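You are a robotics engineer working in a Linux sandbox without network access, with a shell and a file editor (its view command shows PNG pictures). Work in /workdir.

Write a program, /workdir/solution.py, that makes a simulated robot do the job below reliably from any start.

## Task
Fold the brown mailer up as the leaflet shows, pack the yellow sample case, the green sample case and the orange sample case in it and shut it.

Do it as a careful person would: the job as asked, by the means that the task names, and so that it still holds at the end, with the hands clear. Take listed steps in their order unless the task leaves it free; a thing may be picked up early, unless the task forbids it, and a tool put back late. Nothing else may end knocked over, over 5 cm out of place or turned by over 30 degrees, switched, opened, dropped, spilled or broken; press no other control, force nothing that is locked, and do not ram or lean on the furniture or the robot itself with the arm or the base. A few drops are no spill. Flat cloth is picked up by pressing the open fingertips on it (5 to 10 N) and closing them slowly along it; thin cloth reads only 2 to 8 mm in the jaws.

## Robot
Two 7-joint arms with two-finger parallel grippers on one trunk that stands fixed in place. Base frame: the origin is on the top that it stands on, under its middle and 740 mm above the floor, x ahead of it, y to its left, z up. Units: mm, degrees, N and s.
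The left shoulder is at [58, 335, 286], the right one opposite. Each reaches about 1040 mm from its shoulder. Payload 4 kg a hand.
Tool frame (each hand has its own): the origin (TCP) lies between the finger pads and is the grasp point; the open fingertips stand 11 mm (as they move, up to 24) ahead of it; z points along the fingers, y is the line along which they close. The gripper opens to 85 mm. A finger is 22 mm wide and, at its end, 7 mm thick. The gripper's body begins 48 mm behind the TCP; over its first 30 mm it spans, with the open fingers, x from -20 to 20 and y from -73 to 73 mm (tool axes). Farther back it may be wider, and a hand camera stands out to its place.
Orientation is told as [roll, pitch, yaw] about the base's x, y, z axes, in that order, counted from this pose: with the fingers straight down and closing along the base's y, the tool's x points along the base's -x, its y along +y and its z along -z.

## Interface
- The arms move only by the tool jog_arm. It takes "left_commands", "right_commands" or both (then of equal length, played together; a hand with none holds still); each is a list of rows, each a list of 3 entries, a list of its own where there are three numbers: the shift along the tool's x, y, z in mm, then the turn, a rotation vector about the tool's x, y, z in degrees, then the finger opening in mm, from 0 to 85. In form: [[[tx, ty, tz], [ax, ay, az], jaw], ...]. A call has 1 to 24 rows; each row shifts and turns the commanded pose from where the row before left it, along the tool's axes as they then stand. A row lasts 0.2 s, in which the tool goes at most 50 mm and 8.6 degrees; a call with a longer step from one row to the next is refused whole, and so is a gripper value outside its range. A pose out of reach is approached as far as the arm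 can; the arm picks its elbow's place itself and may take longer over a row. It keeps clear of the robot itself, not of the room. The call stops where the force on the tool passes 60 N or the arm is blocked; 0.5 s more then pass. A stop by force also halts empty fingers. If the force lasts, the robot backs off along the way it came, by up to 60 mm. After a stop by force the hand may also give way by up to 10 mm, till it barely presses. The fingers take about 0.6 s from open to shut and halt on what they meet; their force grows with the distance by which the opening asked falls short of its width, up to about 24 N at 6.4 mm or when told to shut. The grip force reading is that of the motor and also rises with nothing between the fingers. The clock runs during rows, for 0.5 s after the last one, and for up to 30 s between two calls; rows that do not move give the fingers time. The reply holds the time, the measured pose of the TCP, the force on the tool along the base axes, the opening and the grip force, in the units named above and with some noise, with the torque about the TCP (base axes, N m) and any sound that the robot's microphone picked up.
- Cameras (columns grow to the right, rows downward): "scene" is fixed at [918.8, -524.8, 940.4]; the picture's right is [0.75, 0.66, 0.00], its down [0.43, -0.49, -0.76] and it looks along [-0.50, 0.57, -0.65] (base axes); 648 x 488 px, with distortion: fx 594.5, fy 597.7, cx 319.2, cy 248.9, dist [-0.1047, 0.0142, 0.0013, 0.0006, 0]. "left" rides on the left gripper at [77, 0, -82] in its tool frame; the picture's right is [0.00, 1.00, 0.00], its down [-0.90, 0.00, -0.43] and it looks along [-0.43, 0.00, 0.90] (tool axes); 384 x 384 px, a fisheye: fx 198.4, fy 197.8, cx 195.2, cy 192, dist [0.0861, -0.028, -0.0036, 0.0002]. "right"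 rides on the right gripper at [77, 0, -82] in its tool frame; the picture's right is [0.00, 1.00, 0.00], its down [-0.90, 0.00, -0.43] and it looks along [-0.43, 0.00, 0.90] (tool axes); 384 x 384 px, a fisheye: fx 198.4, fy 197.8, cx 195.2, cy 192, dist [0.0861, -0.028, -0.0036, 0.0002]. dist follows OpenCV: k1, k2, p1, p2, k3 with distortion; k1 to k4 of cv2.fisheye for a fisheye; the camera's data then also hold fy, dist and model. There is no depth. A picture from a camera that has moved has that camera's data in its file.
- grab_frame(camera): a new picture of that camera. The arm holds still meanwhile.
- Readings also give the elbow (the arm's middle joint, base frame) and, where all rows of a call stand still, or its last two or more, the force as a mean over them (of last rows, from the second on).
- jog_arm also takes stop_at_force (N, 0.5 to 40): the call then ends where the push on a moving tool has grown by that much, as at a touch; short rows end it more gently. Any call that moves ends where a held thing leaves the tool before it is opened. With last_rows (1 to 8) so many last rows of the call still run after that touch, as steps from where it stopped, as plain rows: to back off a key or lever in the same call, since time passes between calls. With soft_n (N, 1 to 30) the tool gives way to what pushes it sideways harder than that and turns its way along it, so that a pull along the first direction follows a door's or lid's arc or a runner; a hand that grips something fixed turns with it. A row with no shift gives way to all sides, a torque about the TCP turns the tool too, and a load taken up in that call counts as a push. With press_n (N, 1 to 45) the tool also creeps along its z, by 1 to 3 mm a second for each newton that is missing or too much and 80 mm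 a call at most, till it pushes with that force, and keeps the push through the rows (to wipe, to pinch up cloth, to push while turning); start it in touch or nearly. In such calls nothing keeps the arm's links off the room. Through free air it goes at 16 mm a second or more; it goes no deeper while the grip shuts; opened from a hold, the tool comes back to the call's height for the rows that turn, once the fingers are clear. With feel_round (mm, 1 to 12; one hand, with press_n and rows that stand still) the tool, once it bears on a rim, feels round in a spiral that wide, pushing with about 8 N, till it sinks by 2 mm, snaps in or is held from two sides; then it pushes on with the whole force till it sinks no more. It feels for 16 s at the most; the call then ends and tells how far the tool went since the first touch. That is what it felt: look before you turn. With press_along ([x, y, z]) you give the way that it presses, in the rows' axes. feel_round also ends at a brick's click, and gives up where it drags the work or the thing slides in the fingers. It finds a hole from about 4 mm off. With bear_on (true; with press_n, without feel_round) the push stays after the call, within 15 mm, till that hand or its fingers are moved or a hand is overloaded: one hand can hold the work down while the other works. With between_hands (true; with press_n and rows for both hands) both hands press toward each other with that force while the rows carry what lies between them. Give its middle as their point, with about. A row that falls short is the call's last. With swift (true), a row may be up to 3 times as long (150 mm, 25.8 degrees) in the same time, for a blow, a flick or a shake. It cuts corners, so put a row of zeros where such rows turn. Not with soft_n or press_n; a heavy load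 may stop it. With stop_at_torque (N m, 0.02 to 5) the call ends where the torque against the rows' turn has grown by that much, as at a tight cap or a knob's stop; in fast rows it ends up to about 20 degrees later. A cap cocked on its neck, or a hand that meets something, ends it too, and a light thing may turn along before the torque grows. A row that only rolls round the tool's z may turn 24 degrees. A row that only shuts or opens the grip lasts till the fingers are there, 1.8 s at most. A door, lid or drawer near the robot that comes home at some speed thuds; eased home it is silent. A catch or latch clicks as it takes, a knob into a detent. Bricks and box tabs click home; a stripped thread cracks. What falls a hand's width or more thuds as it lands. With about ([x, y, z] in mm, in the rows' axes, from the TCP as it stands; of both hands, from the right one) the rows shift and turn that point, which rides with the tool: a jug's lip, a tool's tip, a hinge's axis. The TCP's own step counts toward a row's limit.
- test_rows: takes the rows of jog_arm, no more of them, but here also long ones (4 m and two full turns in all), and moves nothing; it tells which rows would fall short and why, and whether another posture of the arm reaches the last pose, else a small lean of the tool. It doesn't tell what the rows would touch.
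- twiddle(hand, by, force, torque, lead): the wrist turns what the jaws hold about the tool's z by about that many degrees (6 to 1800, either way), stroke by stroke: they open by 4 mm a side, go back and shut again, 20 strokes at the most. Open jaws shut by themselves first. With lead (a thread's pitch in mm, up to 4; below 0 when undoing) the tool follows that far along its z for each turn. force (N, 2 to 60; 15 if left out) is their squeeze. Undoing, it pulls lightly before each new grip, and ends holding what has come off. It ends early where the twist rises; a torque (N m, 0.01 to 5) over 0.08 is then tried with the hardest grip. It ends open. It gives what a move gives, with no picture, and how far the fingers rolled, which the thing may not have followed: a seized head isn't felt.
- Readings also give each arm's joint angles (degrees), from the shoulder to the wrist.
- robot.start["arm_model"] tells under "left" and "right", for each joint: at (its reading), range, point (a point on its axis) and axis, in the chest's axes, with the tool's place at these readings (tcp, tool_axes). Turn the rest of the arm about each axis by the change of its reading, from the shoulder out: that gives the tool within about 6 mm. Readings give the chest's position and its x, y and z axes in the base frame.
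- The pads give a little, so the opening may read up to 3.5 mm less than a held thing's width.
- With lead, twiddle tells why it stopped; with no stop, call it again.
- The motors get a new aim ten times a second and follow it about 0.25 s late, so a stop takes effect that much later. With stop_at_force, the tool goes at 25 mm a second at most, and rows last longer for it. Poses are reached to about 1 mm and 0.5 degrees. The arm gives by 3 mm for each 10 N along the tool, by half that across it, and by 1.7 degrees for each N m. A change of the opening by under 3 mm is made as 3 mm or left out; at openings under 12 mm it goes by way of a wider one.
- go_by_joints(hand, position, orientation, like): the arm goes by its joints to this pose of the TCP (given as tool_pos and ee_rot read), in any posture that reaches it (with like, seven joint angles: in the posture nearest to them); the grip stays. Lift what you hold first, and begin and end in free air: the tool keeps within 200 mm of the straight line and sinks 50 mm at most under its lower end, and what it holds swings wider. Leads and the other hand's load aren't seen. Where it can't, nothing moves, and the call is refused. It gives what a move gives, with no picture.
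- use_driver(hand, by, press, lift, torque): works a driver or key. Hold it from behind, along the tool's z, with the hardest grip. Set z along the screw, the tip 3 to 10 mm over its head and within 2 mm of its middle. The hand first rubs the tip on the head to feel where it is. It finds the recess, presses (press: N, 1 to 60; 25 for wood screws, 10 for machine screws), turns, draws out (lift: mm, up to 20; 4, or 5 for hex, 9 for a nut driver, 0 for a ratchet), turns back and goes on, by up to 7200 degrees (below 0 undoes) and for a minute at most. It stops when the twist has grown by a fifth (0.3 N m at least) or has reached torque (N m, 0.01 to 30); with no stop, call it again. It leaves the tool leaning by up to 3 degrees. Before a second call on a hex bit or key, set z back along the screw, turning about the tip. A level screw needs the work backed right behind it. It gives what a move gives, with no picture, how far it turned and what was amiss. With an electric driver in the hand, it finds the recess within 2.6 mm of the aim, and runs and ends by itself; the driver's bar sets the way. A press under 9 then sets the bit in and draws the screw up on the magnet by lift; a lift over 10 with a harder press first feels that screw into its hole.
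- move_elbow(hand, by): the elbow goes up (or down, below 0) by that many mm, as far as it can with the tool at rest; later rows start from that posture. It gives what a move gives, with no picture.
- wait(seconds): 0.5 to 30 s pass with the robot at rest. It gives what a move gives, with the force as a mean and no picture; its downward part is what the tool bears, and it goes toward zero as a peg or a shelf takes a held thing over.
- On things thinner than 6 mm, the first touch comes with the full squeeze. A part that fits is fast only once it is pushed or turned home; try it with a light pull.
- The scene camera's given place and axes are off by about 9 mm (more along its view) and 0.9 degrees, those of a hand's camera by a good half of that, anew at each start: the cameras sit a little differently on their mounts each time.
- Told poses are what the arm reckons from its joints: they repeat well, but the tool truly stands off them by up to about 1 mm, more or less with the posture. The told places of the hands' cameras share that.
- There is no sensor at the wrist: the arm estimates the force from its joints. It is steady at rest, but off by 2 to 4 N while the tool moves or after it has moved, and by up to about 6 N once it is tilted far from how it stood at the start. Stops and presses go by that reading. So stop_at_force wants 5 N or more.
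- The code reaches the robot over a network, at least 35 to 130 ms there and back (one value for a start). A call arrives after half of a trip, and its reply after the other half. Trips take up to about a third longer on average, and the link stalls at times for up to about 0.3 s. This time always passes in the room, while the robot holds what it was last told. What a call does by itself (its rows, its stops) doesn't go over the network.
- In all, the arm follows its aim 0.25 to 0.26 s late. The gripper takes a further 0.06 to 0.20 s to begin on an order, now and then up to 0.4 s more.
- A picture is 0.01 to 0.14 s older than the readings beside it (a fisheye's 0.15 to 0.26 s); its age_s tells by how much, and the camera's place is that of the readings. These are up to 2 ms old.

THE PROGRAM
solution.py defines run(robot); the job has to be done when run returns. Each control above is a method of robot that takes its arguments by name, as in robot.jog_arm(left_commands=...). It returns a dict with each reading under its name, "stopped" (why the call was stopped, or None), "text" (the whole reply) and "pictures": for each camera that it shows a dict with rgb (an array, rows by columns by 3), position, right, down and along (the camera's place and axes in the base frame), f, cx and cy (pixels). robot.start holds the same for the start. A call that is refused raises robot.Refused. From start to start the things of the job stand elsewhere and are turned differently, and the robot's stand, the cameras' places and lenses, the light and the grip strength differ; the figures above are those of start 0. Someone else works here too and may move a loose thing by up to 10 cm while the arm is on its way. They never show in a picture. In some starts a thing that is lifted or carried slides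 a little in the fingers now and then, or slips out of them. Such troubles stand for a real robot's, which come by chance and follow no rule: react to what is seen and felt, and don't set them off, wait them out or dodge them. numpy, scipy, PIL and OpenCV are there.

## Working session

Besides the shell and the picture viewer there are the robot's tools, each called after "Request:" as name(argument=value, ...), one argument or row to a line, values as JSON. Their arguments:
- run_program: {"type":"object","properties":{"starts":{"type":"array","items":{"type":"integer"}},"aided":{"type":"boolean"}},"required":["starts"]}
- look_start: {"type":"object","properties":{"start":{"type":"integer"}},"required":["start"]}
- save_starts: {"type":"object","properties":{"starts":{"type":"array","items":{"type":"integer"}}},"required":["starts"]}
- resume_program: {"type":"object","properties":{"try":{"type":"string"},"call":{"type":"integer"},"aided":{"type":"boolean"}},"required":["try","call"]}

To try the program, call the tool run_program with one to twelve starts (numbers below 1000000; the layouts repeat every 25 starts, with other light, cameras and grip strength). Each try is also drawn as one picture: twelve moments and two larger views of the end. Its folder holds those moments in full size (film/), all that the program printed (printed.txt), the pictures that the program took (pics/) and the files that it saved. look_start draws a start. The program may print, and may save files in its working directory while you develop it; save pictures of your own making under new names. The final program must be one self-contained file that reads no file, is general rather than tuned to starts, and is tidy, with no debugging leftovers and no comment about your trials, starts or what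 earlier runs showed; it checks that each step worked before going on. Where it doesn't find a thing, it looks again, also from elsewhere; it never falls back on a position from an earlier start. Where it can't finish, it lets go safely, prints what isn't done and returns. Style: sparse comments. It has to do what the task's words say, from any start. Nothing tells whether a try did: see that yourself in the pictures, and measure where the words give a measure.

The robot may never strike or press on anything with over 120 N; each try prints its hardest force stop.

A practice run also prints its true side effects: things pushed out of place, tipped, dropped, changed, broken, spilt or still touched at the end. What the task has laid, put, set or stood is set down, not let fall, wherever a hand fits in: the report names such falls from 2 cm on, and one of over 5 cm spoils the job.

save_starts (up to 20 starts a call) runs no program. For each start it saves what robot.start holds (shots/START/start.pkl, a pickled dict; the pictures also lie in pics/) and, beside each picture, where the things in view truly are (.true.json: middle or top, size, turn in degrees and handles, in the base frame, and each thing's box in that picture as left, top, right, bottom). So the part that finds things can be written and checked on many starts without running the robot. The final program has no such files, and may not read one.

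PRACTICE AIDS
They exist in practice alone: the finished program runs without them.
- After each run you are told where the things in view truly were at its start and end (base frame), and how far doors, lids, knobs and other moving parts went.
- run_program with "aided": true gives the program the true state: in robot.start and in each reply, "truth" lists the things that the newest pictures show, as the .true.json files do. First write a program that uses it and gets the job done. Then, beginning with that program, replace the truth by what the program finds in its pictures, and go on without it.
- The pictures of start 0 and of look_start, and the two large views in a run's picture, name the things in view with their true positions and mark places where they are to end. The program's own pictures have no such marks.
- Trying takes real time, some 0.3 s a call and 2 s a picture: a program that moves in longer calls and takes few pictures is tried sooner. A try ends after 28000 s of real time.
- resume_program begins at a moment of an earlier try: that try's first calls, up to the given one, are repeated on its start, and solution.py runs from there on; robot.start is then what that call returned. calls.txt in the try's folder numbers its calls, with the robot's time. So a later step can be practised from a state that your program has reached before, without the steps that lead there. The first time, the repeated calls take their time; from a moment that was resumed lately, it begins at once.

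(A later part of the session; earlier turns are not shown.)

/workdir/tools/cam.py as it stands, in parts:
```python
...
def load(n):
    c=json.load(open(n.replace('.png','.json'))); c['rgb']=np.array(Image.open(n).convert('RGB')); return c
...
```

```bash
cd /workdir; grep -E "^(1[3-9]|2[0-9]|3[0-9]|4[0-2]|5[3-9]) [0-9]+s " runs/048_start26/log.txt | cut -c1-200; sed -n 25,30p runs/048_start26/calls.txt | cut -c1-300; echo; grep -v -E "^[0-9]+ [0-9]+s |stops so far|^  File|^    " runs/048_start26/log.txt | cut -c1-220 | tail -42
```

```text
13 40s l(140 186 179) F(0 1 -0) g0 r(257 -25 174) F(0 2 0) g0  | 213 90 33 t0 
16 42s l(209 206 32) F(0 2 1) g50 r(317 36 31) F(-2 1 2) g50  | 213 90 33 t0 
17 44s l(209 206 26) F(-1 2 25) g52 r(317 37 26) F(-5 -4 18) g52  | 213 90 33 t0 
18 47s l(319 198 27) F(-2 2 4) g50 r(362 10 28) F(0 -0 5) g47  | 272 101 16 t0 
19 49s l(341 197 26) F(-10 1 24) g51 r(370 4 26) F(-8 4 22) g52  | 285 104 12 t0 
20 50s l(347 198 42) F(-2 -0 -0) g50 r(372 -2 40) F(-2 1 1) g50  | 287 103 11 t0 
21 50s l(347 196 43) F(-1 0 -0) g50 r(373 -1 43) F(-0 -1 -1) g50  | 287 103 11 t0 
22 53s l(245 203 174) F(-1 -0 1) g0 r(288 -33 174) F(-2 0 0) g0  | 287 103 11 t0 
25 55s l(271 202 30) F(-1 0 1) g50 r(311 6 30) F(-1 2 0) g50  | 287 103 11 t0 
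26 57s l(272 201 25) F(-2 1 25) g52 r(311 6 25) F(-4 -2 20) g51  | 287 103 11 t0 
27 58s l(282 200 26) F(-1 2 4) g50 r(314 5 26) F(-1 2 2) g50  | 292 103 10 t0 
28 60s l(282 200 22) F(-3 1 2) g64  | 292 103 10 t0 
29 62s l(285 200 296) F(-1 1 -0) g64  | 292 103 10 t0 
30 63s r(314 5 23) F(-1 1 0) g64  | 292 103 10 t0 
31 65s r(317 6 298) F(-1 2 -0) g64  | 292 103 10 t0 
32 66s l(285 200 304) F(-2 -0 -1) g0  | 292 103 10 t0 
33 69s l(348 310 304) F(-1 -1 1) g0  | 292 103 10 t0 
34 70s r(317 6 303) F(-2 -1 -0) g0  | 292 103 10 t0 
35 72s r(348 -130 304) F(-1 3 -2) g0  | 292 103 10 t0 
36 74s l(239 216 174) F(-0 -0 1) g0 r(286 -20 173) F(-2 0 0) g0  | 292 103 10 t0 
39 76s l(279 202 30) F(-0 1 1) g50 r(314 5 30) F(-0 1 2) g50  | 292 103 10 t0 
40 78s l(279 202 24) F(-2 -1 25) g52 r(314 6 25) F(-3 -2 20) g51  | 292 103 10 t0 
41 80s l(319 195 25) F(-1 -1 7) g50 r(327 -2 26) F(-0 1 2) g50  | 312 100 5 t0 
42 81s l(318 195 22) F(-1 0 5) g65  | 312 100 5 t0 
53 98s l(309 199 31) F(-1 0 -1) g50 r(326 -0 30) F(-2 1 2) g50  | 312 99 5 t0 
54 100s l(309 199 24) F(-4 0 20) g52 r(326 1 25) F(-4 -3 20) g52  | 312 99 5 t0 
55 102s l(335 189 24) F(-10 4 22) g52 r(333 -7 25) F(-5 6 14) g52  | 323 97 2 t0 
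56 103s l(338 188 42) F(-1 0 1) g50 r(333 -13 41) F(-0 -0 -0) g50  | 324 96 2 t0 
57 104s l(337 187 42) F(-2 -1 1) g50 r(333 -13 42) F(-0 -0 -1) g50  | 324 96 2 t0 
58 106s l(305 209 174) F(-0 -1 -1) g0 r(303 -31 174) F(-0 0 1) g0  | 324 96 2 t0 
25 55.4 s jog_arm
26 57.2 s jog_arm
27 58.4 s jog_arm
28 59.6 s jog_arm
29 61.8 s jog_arm
30 62.9 s jog_arm

  band green v49 -6.7 -61.1 true -7.1 -61.4 -4 z12 t0
  band orange v49 -1.9 0.2 true -3.8 -0.5 -0 z12 t0
13 pack the orange case: None 584s cpu 2 | 340 94 2 t0 be-=90 fe-=90 i-=96 o+=90 o-=90 t+=90 t-=84
== 14 close the cases up from call 287
  band yellow v50 -5.5 61.1 true -7.3 62.6 4 z12 t0
  band green v50 -6.8 -60.2 true -7.1 -61.4 -4 z12 t0
  band orange v50 -2.3 0.7 true -3.8 -0.5 -0 z12 t0
  band yellow v51 -5.5 49.0 true -6.6 48.6 4 z12 t0
  band green v51 -6.5 -49.5 true -6.9 -49.4 -4 z12 t0
  band orange v51 -2.4 -0.6 true -3.8 -0.5 1 z12 t0
  fit v52 q=0.87 err 1.0 -0.6 -0.6 t0 L=3/0 T=-3/-0
14 close the cases up: None 598s cpu 2 | 340 94 2 t0 be+=90 be-=90 i-=96 o+=90 o-=90 t+=90 t-=84
== 15 fold the right wing from call 297
  fit v54 q=0.97 err 0.9 -0.7 0.6 t0 L=3/1 T=-2/-0
  fit v55 q=0.99 err 0.7 -0.4 0.3 t0 L=-1/-1 T=0/-0 w-=91/93
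15 fold the right wing: None 637s cpu 2 | 328 90 0 t0 B=89 F=90 be+=90 fe+=90 fe-=90 i+=90 i-=96 o+=90 t+=90
== 16 fold the left wing from call 310
  fit v56 q=0.92 err 1.6 -0.8 0.1 t0 L=-1/-1 T=-1/-0
  fit v58 q=0.96 err 0.9 -0.3 -0.6 t0 L=-5/-4 T=1/0 w+=91/92
16 fold the left wing: None 682s cpu 3 | 333 91 -2 t0 B=88 F=90 L=-4 be-=90 fe+=90 fe-=90 i+=90 i-=96 o-=90 t-=84 w-=89
== 17 bend the flap from call 325
Traceback (most recent call last):
Refused: row 2 steps farther than a row can; nothing moved

  fit v59 q=0.92 err 1.5 -0.5 -0.0 t0 L=-2/-1 T=1/1
  fit v61 q=0.96 err 0.2 -0.5 -0.5 t0 L=1/0 T=0/1
Traceback (most recent call last):
Refused: row 2 steps farther than a row can; nothing moved

  fit v62 q=0.92 err 0.7 -0.1 -0.4 t0 L=1/-0 T=-1/-0
  fit v64 q=0.93 err 0.8 -0.2 -0.6 t0 L=1/-0 T=48/50
17 bend the flap: None 784s cpu 5 | 331 88 2 t0 T=50 be+=90 be-=90 i+=91 o+=90 o-=90 t+=89 t-=84 w+=91 w-=75
== 18 tuck the flap in from call 370
  fit v66 q=0.13 err 58.1 4.2 91.5 t26 L=15/3 T=75/74
  fit v68 q=0.10 err 60.6 2.8 91.9 t25 L=-20/3 T=80/74
  fit v70 q=0.11 err 11.6 5.1 89.7 t27 L=89/2 T=41/76
Traceback (most recent call last):
<run_path>.Failed: the mailer does not look as it should

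Traceback (most recent call last):
KeyError: 'left_finger_gap'
```

```bash
cd /workdir; grep -v -E "^test 'left hand would|^  File|^    |out of reach" runs/048_start40/log.txt | cut -c1-200 | sed -n 8,90p; echo ======; grep -E "call (8[5-9]|9[0-9]) |^(8[0-9]|9[0-9]) [0-9]+s" runs/048_start39/log.txt | cut -c1-230
```

```text
  fit v0 q=0.91 err -0.6 0.7 -0.2 t0  m(-0.3 0.4 0.1 -5.2 1.7 1.1) m(-0.0 0.1 -0.2 0.1 1.4 1.9)
  yellow v0 err -0.3 -0.6 0.3 true 282 -252 -178 9 0
  green v0 err -1.0 0.8 -0.9 true 17 -118 -20 9 0
  orange v0 err 0.3 1.4 0.9 true 240 292 -107 9 0
0 look the table over: None 33s cpu 9 | 222 9 -26 t0 
== 1 move cases out of the way from call 12
13 42s r(383 -153 304) F(-1 -1 1) g0  | 222 9 -26 t0 
14 44s l(315 96 304) F(1 -1 -1) g0  | 222 9 -26 t0 
15 46s l(242 293 287) F(1 0 -1) g0  | 222 9 -26 t0 
test 'every row is in reach'
17 48s l(241 293 118) F(0 2 -1) g85  | 222 9 -26 t0 
  orange v6 err 1.0 -0.6 0.2 true 240 292 -107 9 0
19 50s l(242 291 41) F(-1 1 0) g85  | 222 9 -26 t0 
20 51s l(242 291 18) F(-0 -1 -1) g85  | 222 9 -26 t0 
21 52s l(244 290 24) F(2 -0 -1) g76  | 222 9 -26 t0 
22 53s l(243 290 64) F(1 1 -1) g76  | 222 9 -26 t0 
  picked orange (1, (270, 15, 180)) gap 75.9
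test 'every row is in reach'
40 57s l(208 359 65) F(1 0 -2) g76  | 222 9 -26 t0 
41 59s l(204 370 64) F(1 1 0) g76  | 222 9 -26 t0 
42 60s l(201 378 65) F(1 1 -1) g76  | 222 9 -26 t0 
43 60s l(200 381 64) F(1 0 -1) g76  | 222 9 -26 t0 
44 61s l(197 392 66) F(0 -0 -1) g76  | 222 9 -26 t0 
45 62s l(193 399 66) F(-0 -0 -1) g76  | 222 9 -26 t0 
46 63s l(191 405 66) F(0 -0 -0) g76  | 222 9 -26 t0 
47 64s l(189 408 66) F(1 0 -1) g76  | 222 9 -26 t0 
48 64s l(185 417 66) F(1 1 -1) g76  | 222 9 -26 t0 
Traceback (most recent call last):
<run_path>.Failed: an arm fell short of its aim

49 66s l(187 418 52) F(1 0 -1) g76  | 222 9 -26 t0 
50 67s l(188 418 50) F(1 0 -0) g76  | 222 9 -26 t0 
51 68s l(188 418 49) F(1 -1 -0) g76  | 222 9 -26 t0 
52 68s l(188 419 46) F(2 -0 0) g76  | 222 9 -26 t0 
53 70s l(188 418 44) F(1 -0 0) g76  | 222 9 -26 t0 
54 70s l(188 418 44) F(0 -0 0) g76  | 222 9 -26 t0 
55 71s l(188 419 40) F(1 -1 0) g76  | 222 9 -26 t0 
56 72s l(188 419 40) F(1 -1 0) g76  | 222 9 -26 t0 
57 73s l(189 418 36) F(2 1 -2) g76  | 222 9 -26 t0 
58 74s r(384 -152 303) F(-1 -1 1) g14  | 222 9 -26 t0 
59 76s l(189 418 303) F(1 -0 -2) g76  | 222 9 -26 t0 
60 82s l(189 418 184) F(0 1 -0) g76  | 222 9 -26 t0 
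61 87s l(190 416 64) F(1 0 -1) g76  | 222 9 -26 t0 
62 89s l(191 416 30) F(-0 -1 -1) g76  | 222 9 -26 t0 
63 90s l(190 417 24) F(1 -0 1) g85  | 222 9 -26 t0 
64 93s l(198 418 291) F(0 -0 -0) g85  | 222 9 -26 t0 
65 94s r(384 -152 303) F(-0 -1 1) g28  | 222 9 -26 t0 
66 95s l(198 418 304) F(1 -1 0) g0  | 222 9 -26 t0 
67 102s l(347 310 304) F(-0 -0 0) g0  | 222 9 -26 t0 
68 103s r(384 -152 303) F(-0 -1 1) g0  | 222 9 -26 t0 
69 104s r(347 -130 304) F(1 -1 3) g0  | 222 9 -26 t0 
70 105s r(380 -150 304) F(0 -1 3) g0  | 222 9 -26 t0 
71 106s l(347 310 304) F(-0 -0 0) g0  | 222 9 -26 t0 
72 107s l(242 290 287) F(0 1 -0) g0  | 222 9 -26 t0 
test 'every row is in reach'
74 109s l(242 291 118) F(0 1 -1) g85  | 222 9 -26 t0 
  orange v7 err 20.0 -7.6 -26.0 true 187 417 -88 9 0
76 112s r(380 -150 304) F(0 -1 3) g0  | 222 9 -26 t0 
77 113s l(242 291 291) F(0 -0 0) g85  | 222 9 -26 t0 
78 115s l(207 410 310) F(-1 1 -1) g85  | 222 9 -26 t0 
test 'every row is in reach'
80 117s l(207 409 141) F(2 0 -1) g0  | 222 9 -26 t0 
  orange v8 err 1.3 -1.0 0.1 true 187 417 -88 9 0
Traceback (most recent call last):
<run_path>.Failed: there is no room to take the orange case

Traceback (most recent call last):
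KeyError: 'left_finger_gap'

======
80 178s l(474 124 139) F(-0 0 0) g0 r(307 92 183) F(1 2 0) g0  | 325 92 -1 t0 B=37 F=82
81 183s l(283 301 252) F(-1 -1 1) g0 r(273 -116 253) F(0 -0 2) g0  | 325 92 -1 t0 
84 187s r(404 -97 134) F(1 -2 1) g70  | 325 92 -1 t0 F=82
85 189s r(324 -97 30) F(0 -1 2) g70  | 325 92 -1 t0 B=37 F=82
86 190s r(325 -96 22) F(1 -1 11) g71  | 325 92 -1 t0 B=37 F=82
  call 87 None left hand out of reach, approached as far as the arm can: row 15 (row 15: the arm would meet the other arm; short by 38.0 mm and 0.0 degrees)
87 194s l(317 55 224) F(0 1 -1) g0  | 325 92 -1 t0 B=37 F=82
  call 88 None left hand out of reach, approached as far as the arm can: row 1 (row 1: the arm would meet the other arm; short by 20.0 mm and 0.0 degrees)
88 195s l(317 56 224) F(0 1 -1) g0  | 325 92 -1 t0 B=37 F=82
  call 89 None left hand out of reach, approached as far as the arm can: row 1 (row 1: the arm would meet the other arm; short by 20.0 mm and 0.0 degrees)
89 196s l(317 56 224) F(0 1 -1) g0  | 325 92 -1 t0 B=37 F=82
  call 90 None left hand out of reach, approached as far as the arm can: row 1 (row 1: the arm would meet the other arm; short by 20.0 mm and 0.0 degrees)
90 197s l(317 56 224) F(0 1 -1) g0  | 325 92 -1 t0 B=37 F=82
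  call 91 None left hand out of reach, approached as far as the arm can: row 1 (row 1: the arm would meet the other arm; short by 20.0 mm and 0.0 degrees)
91 198s l(317 56 224) F(0 1 -1) g0  | 325 92 -1 t0 B=37 F=82
  call 92 None left hand out of reach, approached as far as the arm can: row 1 (row 1: the arm would meet the other arm; short by 20.0 mm and 0.0 degrees)
92 198s l(317 56 224) F(0 1 -1) g0  | 325 92 -1 t0 B=37 F=82
  call 93 None left hand out of reach, approached as far as the arm can: row 1 (row 1: the arm would meet the other arm; short by 20.0 mm and 0.0 degrees)
93 199s l(317 56 224) F(0 1 -1) g0  | 325 92 -1 t0 B=37 F=82
  call 94 None left hand out of reach, approached as far as the arm can: row 1 (row 1: the arm would meet the other arm; short by 20.0 mm and 0.0 degrees)
94 200s l(317 56 224) F(0 1 -1) g0  | 325 92 -1 t0 B=37 F=82
  call 95 None left hand out of reach, approached as far as the arm can: row 1 (row 1: the arm would meet the other arm; short by 20.0 mm and 0.0 degrees)
95 201s l(317 56 224) F(0 1 -1) g0  | 325 92 -1 t0 B=37 F=82
96 202s l(317 56 224) F(0 1 -1) g14  | 325 92 -1 t0 B=37 F=82
  call 97 None left hand out of reach, approached as far as the arm can: row 1 (row 1: the arm would meet the other arm; short by 5.0 mm and 0.0 degrees)
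97 203s l(317 55 259) F(-2 -0 -1) g14  | 325 92 -1 t0 B=37 F=82
  call 98 None left hand out of reach, approached as far as the arm can: row 1 (row 1: the arm would meet the other arm; short by 4.0 mm and 0.0 degrees)
98 204s l(318 55 260) F(-2 -0 -2) g14  | 325 92 -1 t0 B=37 F=82
  call 99 None left hand out of reach, approached as far as the arm can: row 1 (row 1: the arm would meet the other arm; short by 24.0 mm and 0.0 degrees)
99 205s l(318 55 260) F(-2 -0 -2) g14  | 325 92 -1 t0 B=37 F=82
```

```bash
cd /workdir; grep -l "passed its limit" runs/0[3-4]*/log.txt; for f in $(grep -l "passed its limit" runs/0[3-4]*/log.txt); do echo $f; grep -E "^==|passed its limit" $f | grep -B1 "passed its" | cut -c1-100; done; ls runs/048_start26 runs/048_start26/film; for s in 25 39 33 49; do grep -A22 "== 2 slide" runs/048_start$s/log.txt | grep -E "^[0-9]+ [0-9]+s|held" | cut -c1-130 | head -8; echo; done
```

```text
runs/048_start26/log.txt
runs/048_start26/log.txt
== 2 slide the blank to the table's edge from call 12
  call 27 stopped in row 4 (left hand): the force on the tool passed its limit at 60 N (the readings
<run_path>.Failed: stopped in row 4 (left hand): the force on the tool passed its limit at 60 N (the
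  call 41 stopped in row 7 (left hand): the force on the tool passed its limit at 60 N (the readings
<run_path>.Failed: stopped in row 7 (left hand): the force on the tool passed its limit at 60 N (the
runs/048_start26:
calls.txt
dev.pkl
film
film.png
log.txt
pics
printed.txt
solution.py

runs/048_start26/film:
00_0s.png
01_47s.png
02_70s.png
03_106s.png
04_155s.png
05_224s.png
06_279s.png
07_394s.png
08_545s.png
09_708s.png
10_795s.png
11_844s.png
68 128s l(165 274 189) F(0 -1 1) g0 r(216 35 173) F(-2 -0 -1) g0  | 194 156 23 t0 
71 130s l(209 271 31) F(-0 0 2) g50 r(287 87 31) F(-2 -2 1) g50  | 194 156 23 t0 
72 132s l(209 271 25) F(-1 -0 28) g53 r(287 87 25) F(-4 -7 16) g52  | 194 156 23 t0 
  call 73 stopped in row 13 (right hand): the held thing left the tool; the commanded pose is now the measured one 
73 136s l(316 223 27) F(1 -3 10) g45 r(348 30 26) F(-5 -1 1) g50  | 256 137 13 t0 
74 137s l(324 220 25) F(-11 3 28) g53 r(354 24 25) F(-9 1 16) g52  | 263 136 12 t0 
  call 75 stopped in row 1 (left hand): the held thing left the tool; the commanded pose is now the measured one 
75 138s l(330 218 41) F(-0 -0 1) g49 r(356 18 42) F(-2 -2 0) g50  | 265 135 11 t0 

31 82s l(283 259 173) F(-2 1 -1) g0 r(170 47 173) F(0 -1 -1) g0  | 248 141 -28 t0 
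34 84s l(299 226 30) F(-2 2 -0) g50 r(204 50 30) F(1 -1 -0) g50  | 248 141 -28 t0 
35 86s l(300 226 24) F(-4 4 24) g52 r(205 50 25) F(-1 -4 20) g52  | 248 141 -28 t0 
36 90s l(329 197 24) F(-6 5 22) g51 r(318 -2 22) F(-5 2 13) g52  | 294 108 -13 t0 
  call 37 stopped in row 1 (left hand): the held thing left the tool; the commanded pose is now the measured one 
37 90s l(331 194 41) F(-1 2 -1) g49 r(321 -6 41) F(0 -1 0) g49  | 295 107 -13 t0 
38 91s l(330 193 42) F(1 1 -2) g49 r(321 -6 41) F(0 -1 0) g49  | 295 107 -13 t0 
39 93s l(299 220 174) F(-1 -1 -2) g0 r(278 -19 174) F(1 -0 -1) g0  | 295 107 -13 t0 

13 39s l(242 226 173) F(0 1 0) g0 r(258 -15 173) F(-1 -2 -1) g0  | 276 107 4 t0 
16 42s l(273 208 30) F(-0 1 0) g51 r(286 8 30) F(1 -2 -0) g50  | 276 107 4 t0 
17 44s l(273 207 23) F(-3 1 21) g52 r(286 8 25) F(-3 -6 20) g52  | 276 107 4 t0 
18 46s l(340 188 20) F(-5 2 11) g52 r(338 -10 23) F(-7 0 14) g52  | 322 96 1 t0 
  call 19 stopped in row 1 (left hand): the held thing left the tool; the commanded pose is now the measured one 
19 47s l(342 187 42) F(-2 1 0) g49 r(340 -13 41) F(0 -2 -2) g49  | 322 95 1 t0 
20 48s l(342 187 41) F(-2 1 0) g49 r(340 -13 42) F(-0 -2 -2) g49  | 322 95 1 t0 
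21 50s l(305 209 174) F(-2 -0 -1) g0 r(305 -31 174) F(1 -2 -2) g0  | 322 95 1 t0 

31 68s l(136 187 184) F(1 2 1) g0 r(243 -31 174) F(0 0 1) g0  | 199 82 34 t0 
34 70s l(210 211 32) F(1 1 0) g50 r(320 43 31) F(1 0 -0) g50  | 199 82 34 t0 
35 72s l(210 210 25) F(0 -2 26) g52 r(320 44 26) F(-2 -5 20) g52  | 199 82 34 t0 
  call 36 stopped in row 15 (right hand): the held thing left the tool; the commanded pose is now the measured one 
36 76s l(347 200 26) F(1 1 5) g50 r(382 6 26) F(0 0 4) g50  | 268 102 14 t0 
37 78s l(346 200 25) F(-6 1 25) g52 r(382 8 25) F(-4 2 16) g52  | 268 102 14 t0 
  call 38 stopped in row 1 (left hand): the held thing left the tool; the commanded pose is now the measured one 
38 78s l(349 200 42) F(2 1 -0) g50 r(384 3 42) F(0 1 0) g50  | 268 102 14 t0 
```

```bash
cd /workdir; sed -n '/== 17 bend/,$p' runs/048_start26/log.txt | grep -E "^[0-9]+ [0-9]+s|==|Refused|line [0-9]+, in (fold|tuck|hold)" | cut -c1-200 | head -90
```

```text
== 17 bend the flap from call 325
326 686s l(284 175 218) F(-1 2 2) g44  | 333 91 -2 t0 B=88 F=90 L=-4 be-=90 fe-=90 i-=96 o-=90 t-=84 w+=92 w-=88
327 688s l(282 178 219) F(-6 5 3) g3  | 338 90 -3 t0 B=88 F=90 L=-2 T=6 be-=90 fe-=90 i-=96 o-=90 t-=84 w+=92 w-=86
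  File "solution.py", line 1220, in fold_flap
Refused: row 2 steps farther than a row can; nothing moved
328 690s l(284 178 218) F(-3 3 1) g17  | 334 91 -3 t0 B=88 F=90 L=-2 T=6 be-=90 fe-=90 i-=96 o-=90 t-=84 w+=92 w-=87
329 692s l(286 192 305) F(-1 0 1) g17  | 333 91 -2 t0 B=88 F=90 L=-3 be-=90 fe+=90 fe-=90 i-=96 o-=90 t-=84 w-=85
330 694s r(385 40 61) F(1 2 -1) g17  | 330 90 -4 t0 B=89 F=90 L=-2 be-=90 fe+=90 fe-=90 i-=96 o-=90 t-=84 w-=84
331 696s r(384 32 306) F(-0 1 -2) g17  | 329 90 -4 t0 F=90 be+=90 fe-=90 i+=90 o+=90 t+=89 t-=84 w+=92 w-=83
332 697s l(286 192 304) F(-2 0 1) g0  | 329 90 -4 t0 F=90 be+=90 fe-=90 i+=90 o+=90 t+=89 t-=84 w+=92 w-=83
333 702s l(348 310 304) F(0 -2 1) g0  | 329 90 -4 t0 F=90 be-=90 fe-=90 i-=96 o-=90 t+=89 t-=84 w+=92 w-=83
334 703s r(384 32 305) F(-0 1 -2) g0  | 329 90 -4 t0 F=90 be-=90 fe-=90 i-=96 o-=90 t+=89 t-=84 w+=92 w-=83
335 708s r(348 -129 304) F(0 2 -1) g0  | 329 90 -4 t0 fe-=90 i+=90 i-=96 o+=90 o-=90 t+=89 t-=84 w+=92 w-=83
336 711s l(293 301 252) F(-2 -0 0) g0 r(274 -115 252) F(1 2 -1) g0  | 329 90 -4 t0 be+=90 be-=90 i-=96 o+=90 o-=90 t+=89 t-=84 w+=92 w-=83
339 716s r(396 39 58) F(0 2 -1) g44  | 329 90 -4 t0 B=89 F=90 be-=90 fe+=90 fe-=90 i+=90 i-=96 o-=90 t-=84 w-=83
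340 718s r(396 38 59) F(0 2 -1) g3  | 330 87 -1 t12 B=89 F=89 be-=90 fe+=90 fe-=90 i+=90 i-=96 o-=90 t-=84 w-=78
341 719s r(381 38 61) F(1 -1 -2) g3  | 330 90 -4 t0 B=89 F=90 be-=90 fe+=90 fe-=90 i+=90 i-=96 o-=90 t-=84 w-=78
342 721s r(382 43 60) F(0 2 -1) g3  | 328 92 0 t0 B=90 F=90 be-=90 fe+=90 fe-=90 i+=90 i-=96 o-=90 t-=84 w-=78
343 723s l(277 299 252) F(-2 2 2) g0  | 328 91 0 t0 B=90 F=90 be-=90 fe+=90 fe-=90 i+=90 i-=96 o-=90 t-=84 w-=78
345 728s l(275 173 217) F(1 3 1) g44  | 328 92 0 t0 B=90 F=90 be-=90 fe-=90 i-=96 o-=90 t-=84 w+=92 w-=78
346 729s l(275 175 217) F(0 2 2) g3  | 328 92 0 t0 B=90 F=90 be-=90 fe-=90 i-=96 o-=90 t-=84 w+=92 w-=78
  File "solution.py", line 1220, in fold_flap
Refused: row 2 steps farther than a row can; nothing moved
347 731s l(275 175 217) F(0 2 2) g17  | 328 92 0 t0 B=90 F=90 be-=90 fe-=90 i-=96 o-=90 t-=84 w+=92 w-=78
348 734s l(275 190 305) F(-2 -1 1) g17  | 328 91 0 t0 B=90 F=90 be-=90 fe+=90 fe-=90 i-=96 o-=90 t-=84 w-=78
349 735s r(382 43 61) F(1 1 1) g17  | 328 91 0 t0 B=90 F=90 be-=90 fe+=90 fe-=90 i-=96 o-=90 t-=84 w-=78
350 737s r(381 34 305) F(-1 2 -0) g17  | 328 89 0 t0 F=90 be+=90 fe-=90 i+=90 o+=90 t+=89 t-=84 w+=91 w-=74
351 738s l(275 191 305) F(-1 -1 0) g0  | 328 89 0 t0 F=90 be+=90 fe-=90 i+=90 o+=90 t+=89 t-=84 w+=91 w-=74
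352 744s l(347 310 305) F(-1 1 1) g0  | 328 89 0 t0 F=90 be-=90 fe-=90 i-=96 o-=90 t+=89 t-=84 w+=91 w-=74
353 745s r(381 34 305) F(-1 2 -0) g0  | 328 89 0 t0 F=90 be-=90 fe-=90 i-=96 o-=90 t+=89 t-=84 w+=91 w-=74
354 750s r(349 -130 304) F(-1 2 -1) g0  | 328 89 0 t0 fe-=90 i+=90 i-=96 o+=90 o-=90 t+=89 t-=84 w+=91 w-=74
355 753s l(280 298 253) F(-0 0 2) g0 r(276 -118 252) F(-0 1 3) g0  | 328 89 0 t0 be+=90 be-=90 i-=96 o+=90 o-=90 t+=89 t-=84 w+=91 w-=74
358 758s r(397 42 57) F(1 2 -1) g44  | 328 89 0 t0 B=90 F=90 be-=90 fe+=90 fe-=90 i+=90 i-=96 o-=90 t-=84 w-=74
359 760s r(397 41 58) F(0 2 0) g3  | 329 86 3 t13 B=90 F=90 be-=90 fe+=90 fe-=90 i+=90 i-=96 o-=90 t-=84 w-=74
360 761s r(383 41 61) F(1 0 -1) g3  | 330 90 -1 t1 B=90 F=90 be-=90 fe+=90 fe-=90 i+=91 i-=96 o-=90 t-=84 w-=74
361 765s l(274 171 217) F(-0 3 2) g44  | 329 90 -1 t0 B=90 F=90 be-=90 fe-=90 i-=96 o-=90 t-=84 w+=91 w-=74
362 767s l(275 173 218) F(-2 2 -1) g3  | 329 91 0 t0 B=90 F=90 be-=90 fe-=90 i-=96 o-=90 t-=84 w+=91 w-=74
363 771s l(322 173 164) F(1 0 1) g3  | 328 91 0 t0 F=89 T=96 be-=90 fe-=90 i-=96 o-=90 t+=89 t-=84 w+=91 w-=74
364 774s l(316 174 194) F(-2 2 0) g26  | 329 90 -1 t0 B=89 F=90 T=50 be-=90 fe-=90 i-=96 o-=90 t-=84 w+=91 w-=74
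365 777s l(330 301 241) F(-0 0 2) g26  | 329 90 -1 t0 B=89 F=90 be-=90 fe+=90 fe-=90 i+=91 i-=96 o-=90 t-=84 w-=74
366 778s r(389 42 60) F(-1 2 -2) g36  | 331 88 2 t0 B=89 F=90 be-=90 fe+=90 fe-=90 i+=91 i-=96 o-=90 t-=84 w-=75
367 779s r(406 41 151) F(0 1 -1) g36  | 331 88 2 t0 B=89 F=90 T=50 be-=90 fe-=90 i-=96 o-=90 t-=84 w+=91 w-=75
368 784s l(280 298 252) F(0 0 1) g0 r(277 -119 253) F(0 1 0) g0  | 331 88 2 t0 T=50 be+=90 be-=90 i+=91 o+=90 o-=90 t+=89 t-=84 w+=91 w-=75
== 18 tuck the flap in from call 370
371 787s r(357 -112 264) F(-0 1 0) g0  | 331 88 2 t0 T=50 be+=90 i+=91 i-=96 o+=90 o-=90 t+=89 t-=84 w+=91 w-=75
372 795s r(221 -45 223) F(-1 4 -0) g0  | 331 88 2 t0 B=89 T=50 be-=90 fe-=90 i-=96 o-=90 t+=89 t-=84 w+=91 w-=75
373 796s r(232 85 68) F(2 3 -1) g60  | 331 88 2 t0 B=89 T=50 be+=90 be-=90 i+=91 i-=96 t+=89 t-=84 w+=91 w-=75
374 798s r(257 86 68) F(-0 2 -1) g61  | 332 89 1 t0 B=90 T=50 be+=90 be-=90 i+=91 i-=96 t+=89 t-=84 w+=91 w-=75
375 802s l(276 86 255) F(-1 1 0) g39  | 332 89 1 t0 B=90 T=50 be+=90 be-=90 i+=91 i-=96 t+=89 t-=84 w+=91 w-=75
376 808s l(352 88 135) F(-4 1 7) g40  | 356 88 1 t0 B=91 F=90 L=21 T=138 be+=90 be-=90 i+=91 t+=89 t-=95 w+=91 w-=75
377 810s l(359 88 126) F(-20 5 53) g46  | 358 88 1 t3 B=91 F=90 L=22 T=136 be+=90 be-=90 i+=91 t+=89 t-=96 w+=91 w-=74
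378 812s l(370 87 120) F(-2 2 8) g65  | 374 87 1 t0 B=91 F=90 L=20 T=90 i+=91 i-=85 o+=90 t+=89 t-=95 w+=91 w-=74
379 814s l(366 238 184) F(-0 2 -4) g62  | 394 239 1 t3 B=90 F=90 L=4 T=97 be+=90 be-=90 i+=91 t+=89 t-=95 w+=91 w-=74
380 816s r(221 -44 219) F(-1 2 0) g60  | 393 239 1 t3 B=90 F=90 L=4 T=97 be+=90 be-=90 i+=91 t+=89 t-=95 w+=91 w-=74
381 817s r(220 -44 305) F(-0 4 0) g0  | 393 239 1 t3 B=90 F=90 L=4 T=97 be+=90 be-=90 i+=91 t+=89 t-=95 w+=91 w-=74
382 825s r(349 -130 304) F(-3 4 0) g0  | 392 239 1 t4 B=90 F=90 L=4 T=97 be+=90 be-=90 i+=91 t+=89 t-=94 w+=91 w-=74
383 829s l(274 294 246) F(-1 -1 0) g61 r(287 -121 252) F(-0 3 -0) g0  | 277 206 -89 t26 B=90 F=90 L=3 T=74 be+=90 i+=91 i-=86 t+=89 t-=94 w+=91 w-=75
386 835s l(303 295 266) F(-1 2 -1) g61 r(317 -121 272) F(-1 2 -1) g0  | 306 208 -88 t25 B=90 F=90 L=3 T=74 be+=90 be-=90 i+=91 i-=86 t+=89 t-=94 w+=91 w-=75
389 841s l(334 296 287) F(-1 -0 -0) g62 r(347 -120 292) F(0 2 -1) g0  | 336 205 -88 t27 B=90 F=90 L=2 T=76 be+=90 be-=90 i+=91 i-=86 t+=89 t-=94 w+=91 w-=75
  File "solution.py", line 1239, in tuck
```

```bash
cd /workdir; ls runs/048_start39/film; cat tools/plan.py; grep -E "^(9[5-9]|1[0-2][0-9]) [0-9]+s|call 1[0-2][0-9] " runs/048_start39/log.txt | cut -c1-150 | head -50; python3 - <<'E'
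import pickle
st=pickle.load(open('/workdir/shots/7/start.pkl','rb'))
print([k for k in st]); 
E
```

```text
00_0s.png
01_54s.png
02_79s.png
03_114s.png
04_146s.png
05_211s.png
06_269s.png
07_379s.png
08_472s.png
09_651s.png
10_764s.png
11_880s.png
# offline check of the clearing and packing plans on the true layouts
exec(open('/workdir/tools/dry.py').read().split("if __name__")[0])
A.can_go=lambda s,*a:True; find_band=lambda *a:None
def one(n):
    global STEP; STEP=''
    T=things(n); t=T['brown mailer']; st=pickle.load(open(f'/workdir/shots/{n}/start.pkl','rb'))
    job=Job(Fake(st)); job.arms=A(Fake(st)); job.arms.ok=1; job.work=np.array([328.,90,0]); job.mailer.frame=np.array([*t['centre'][:2],wrap(t['yaw']-90)])
    job.cases={c:np.array([*T[c+' sample case']['centre'][:2],T[c+' sample case']['yaw']]) for c in CASES}
    y0=485 if n==7 else 520; X,Y=TABLE.xy[...,0],TABLE.xy[...,1]
    cl=((Y>y0)|(X<-90))&(X<400)
    for x,y in ((260,-325),(150,-330),(230,-425),(110,-420)): cl|=np.hypot(X-x,Y-y+(0 if n in(1,2,6,20,0,4,8,9,10,11,14,17,23) else 50 if n in (7,12,16,22,24) else 100))<(36 if x!=150 else 16)
    for k,t in T.items():
        if 'size' in t and 'centre' in t and not k.startswith(('brown','goal')) and 'sample' not in k and t['centre'][2]<60 and t['centre'][2]>0: cl|=np.hypot(X-t['centre'][0],Y-t['centre'][1])<max(t['size'][:2])/2+8
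    job.clutter=cl; job.bare=(X<400)&~cl; out=[f'{n} y0={y0:.0f}']
    def close(h,fr,g): job.arms.aim[h]=case_pose(h,fr,g,40,-10); out.append(f'({fm(fr,0)}){g}'); return True
    def look(c,h,p): out.append(c[0]); return True
    job.close_on=close; job.look_at=look; job.view=lambda h:None; job.holds=lambda *a:True; job.stow=lambda *a:True; job.inspect=lambda **k:True
    try:
        job.clear_table(); out.append('|')
        job.mailer.frame=job.work+[8,0,0]; job.mailer.angles={'front':90,'back':90,**pair('front ear',90),**pair('back ear',90),**side_angles(1),**side_angles(-1)}
        for c in CASES:
            LOG.clear(); job.pack(c); job.cases[c]=job.work.copy()
            d=[l[4] for l in LOG]; j=max(l[5] for l in LOG)
            if min(d)<250 or j>112: out.append(f'!d{min(d):.0f} j{j:.0f}')
    except Failed as e: out.append('FAIL '+str(e))
    return ' '.join(out).replace(', ',',')
from multiprocessing import Pool
for r in Pool(2).map(one,[int(a) for a in sys.argv[1:]] or [n for n in range(25) if n!=21]): print(r)
95 201s l(317 56 224) F(0 1 -1) g0  | 325 92 -1 t0 B=37 F=82
96 202s l(317 56 224) F(0 1 -1) g14  | 325 92 -1 t0 B=37 F=82
97 203s l(317 55 259) F(-2 -0 -1) g14  | 325 92 -1 t0 B=37 F=82
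98 204s l(318 55 260) F(-2 -0 -2) g14  | 325 92 -1 t0 B=37 F=82
99 205s l(318 55 260) F(-2 -0 -2) g14  | 325 92 -1 t0 B=37 F=82
  call 100 None left hand out of reach, approached as far as the arm can: row 1 (row 1: the arm would meet the other arm; short by 22.0 mm and 0.0 deg
100 205s l(318 55 260) F(-2 -0 -2) g14  | 325 92 -1 t0 B=37 F=82
  call 101 None left hand out of reach, approached as far as the arm can: row 1 (row 1: the arm would meet the other arm; short by 22.0 mm and 0.0 deg
101 206s l(318 55 260) F(-2 -0 -2) g14  | 325 92 -1 t0 B=37 F=82
  call 102 None left hand out of reach, approached as far as the arm can: row 1 (row 1: the arm would meet the other arm; short by 22.0 mm and 0.0 deg
102 207s l(318 55 260) F(-2 -0 -2) g14  | 325 92 -1 t0 B=37 F=82
  call 103 None left hand out of reach, approached as far as the arm can: row 1 (row 1: the arm would meet the other arm; short by 22.0 mm and 0.0 deg
103 208s l(318 55 260) F(-2 -0 -2) g14  | 325 92 -1 t0 B=37 F=82
  call 104 None left hand out of reach, approached as far as the arm can: row 1 (row 1: the arm would meet the other arm; short by 22.0 mm and 0.0 deg
104 209s l(318 55 260) F(-2 -0 -2) g14  | 325 92 -1 t0 B=37 F=82
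  call 105 None left hand out of reach, approached as far as the arm can: row 1 (row 1: the arm would meet the other arm; short by 22.0 mm and 0.0 deg
105 209s l(318 55 260) F(-2 -0 -2) g14  | 325 92 -1 t0 B=37 F=82
106 211s r(325 -94 18) F(-0 -2 14) g84  | 325 91 -1 t0 B=37 F=82
  call 107 stopped in row 3 (right hand): the held thing left the tool; the commanded pose is now the measured one 
107 212s r(325 -112 85) F(2 -1 1) g82  | 325 91 -1 t0 B=37 F=82
108 214s r(324 -107 291) F(1 0 -0) g82  | 325 91 -1 t0 B=37 F=82
109 215s l(317 55 304) F(-0 -1 0) g0  | 325 91 -1 t0 B=37 F=82
110 218s l(350 310 303) F(-2 0 -1) g0  | 325 91 -1 t0 
111 219s r(323 -106 304) F(0 0 0) g0  | 325 91 -1 t0 
112 225s r(347 -130 304) F(1 -0 1) g0  | 325 91 -1 t0 
113 227s l(281 301 252) F(-1 -0 0) g0 r(274 -115 253) F(1 -0 0) g0  | 325 91 -1 t0 
116 231s r(404 -98 134) F(1 -0 2) g71  | 325 91 -1 t0 F=82
117 233s r(325 -97 29) F(2 -0 2) g71  | 325 91 -1 t0 B=37 F=82
118 235s r(322 -96 24) F(1 2 12) g63  | 326 91 -1 t0 B=37 F=82
119 240s l(123 -17 82) F(0 -0 1) g0  | 325 91 -1 t0 B=37 F=82
120 246s l(357 6 120) F(-3 -2 0) g0  | 325 91 -1 t0 B=132 F=82 L=5 w-=2
121 247s l(365 16 112) F(-2 -2 2) g0  | 325 91 -1 t0 B=135 F=82 L=8 w-=2
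122 249s l(308 19 64) F(-2 1 6) g0  | 325 91 -1 t0 B=138 F=82 L=2 be-=-4 w-=2
123 254s l(316 19 47) F(-7 2 19) g0  | 326 91 -1 t0 B=157 F=68 L=-3 be+=-56 be-=-56
124 256s l(318 19 44) F(-5 0 13) g0  | 326 91 -1 t0 B=160 F=61 L=-5 be+=-70 be-=-70
125 260s l(345 19 121) F(-3 -0 -1) g0  | 326 91 -1 t0 B=129 F=65 L=2 be-=-34
126 263s l(223 -17 150) F(0 1 -1) g0  | 326 91 -1 t0 B=94 F=65 L=2 be-=-34
127 267s l(350 241 294) F(1 1 -1) g0  | 326 91 -1 t0 B=94 F=65 L=2 be-=-34
  call 128 stopped in row 2 (right hand): the held thing left the tool; the commanded pose is now the measured one 
128 268s r(325 -97 63) F(0 -2 1) g69  | 326 91 -1 t0 B=94 F=65 L=2 be-=-34
129 269s r(324 -96 115) F(1 -0 2) g69  | 326 91 -1 t0 B=94 F=65 L=2 be-=-34
['stopped', 'text', 'time', 'left_tool_pos', 'left_ee_rot', 'left_contact_force', 'left_torque', 'left_finger_gap', 'left_grip_force', 'left_joint angles', 'left_elbow', 'right_tool_pos', 'right_ee_rot', 'right_contact_force', 'right_torque', 'right_finger_gap', 'right_grip_force', 'right_joint angles', 'right_elbow', 'chest position', 'chest axes', 'pictures', 'arm_model']
```

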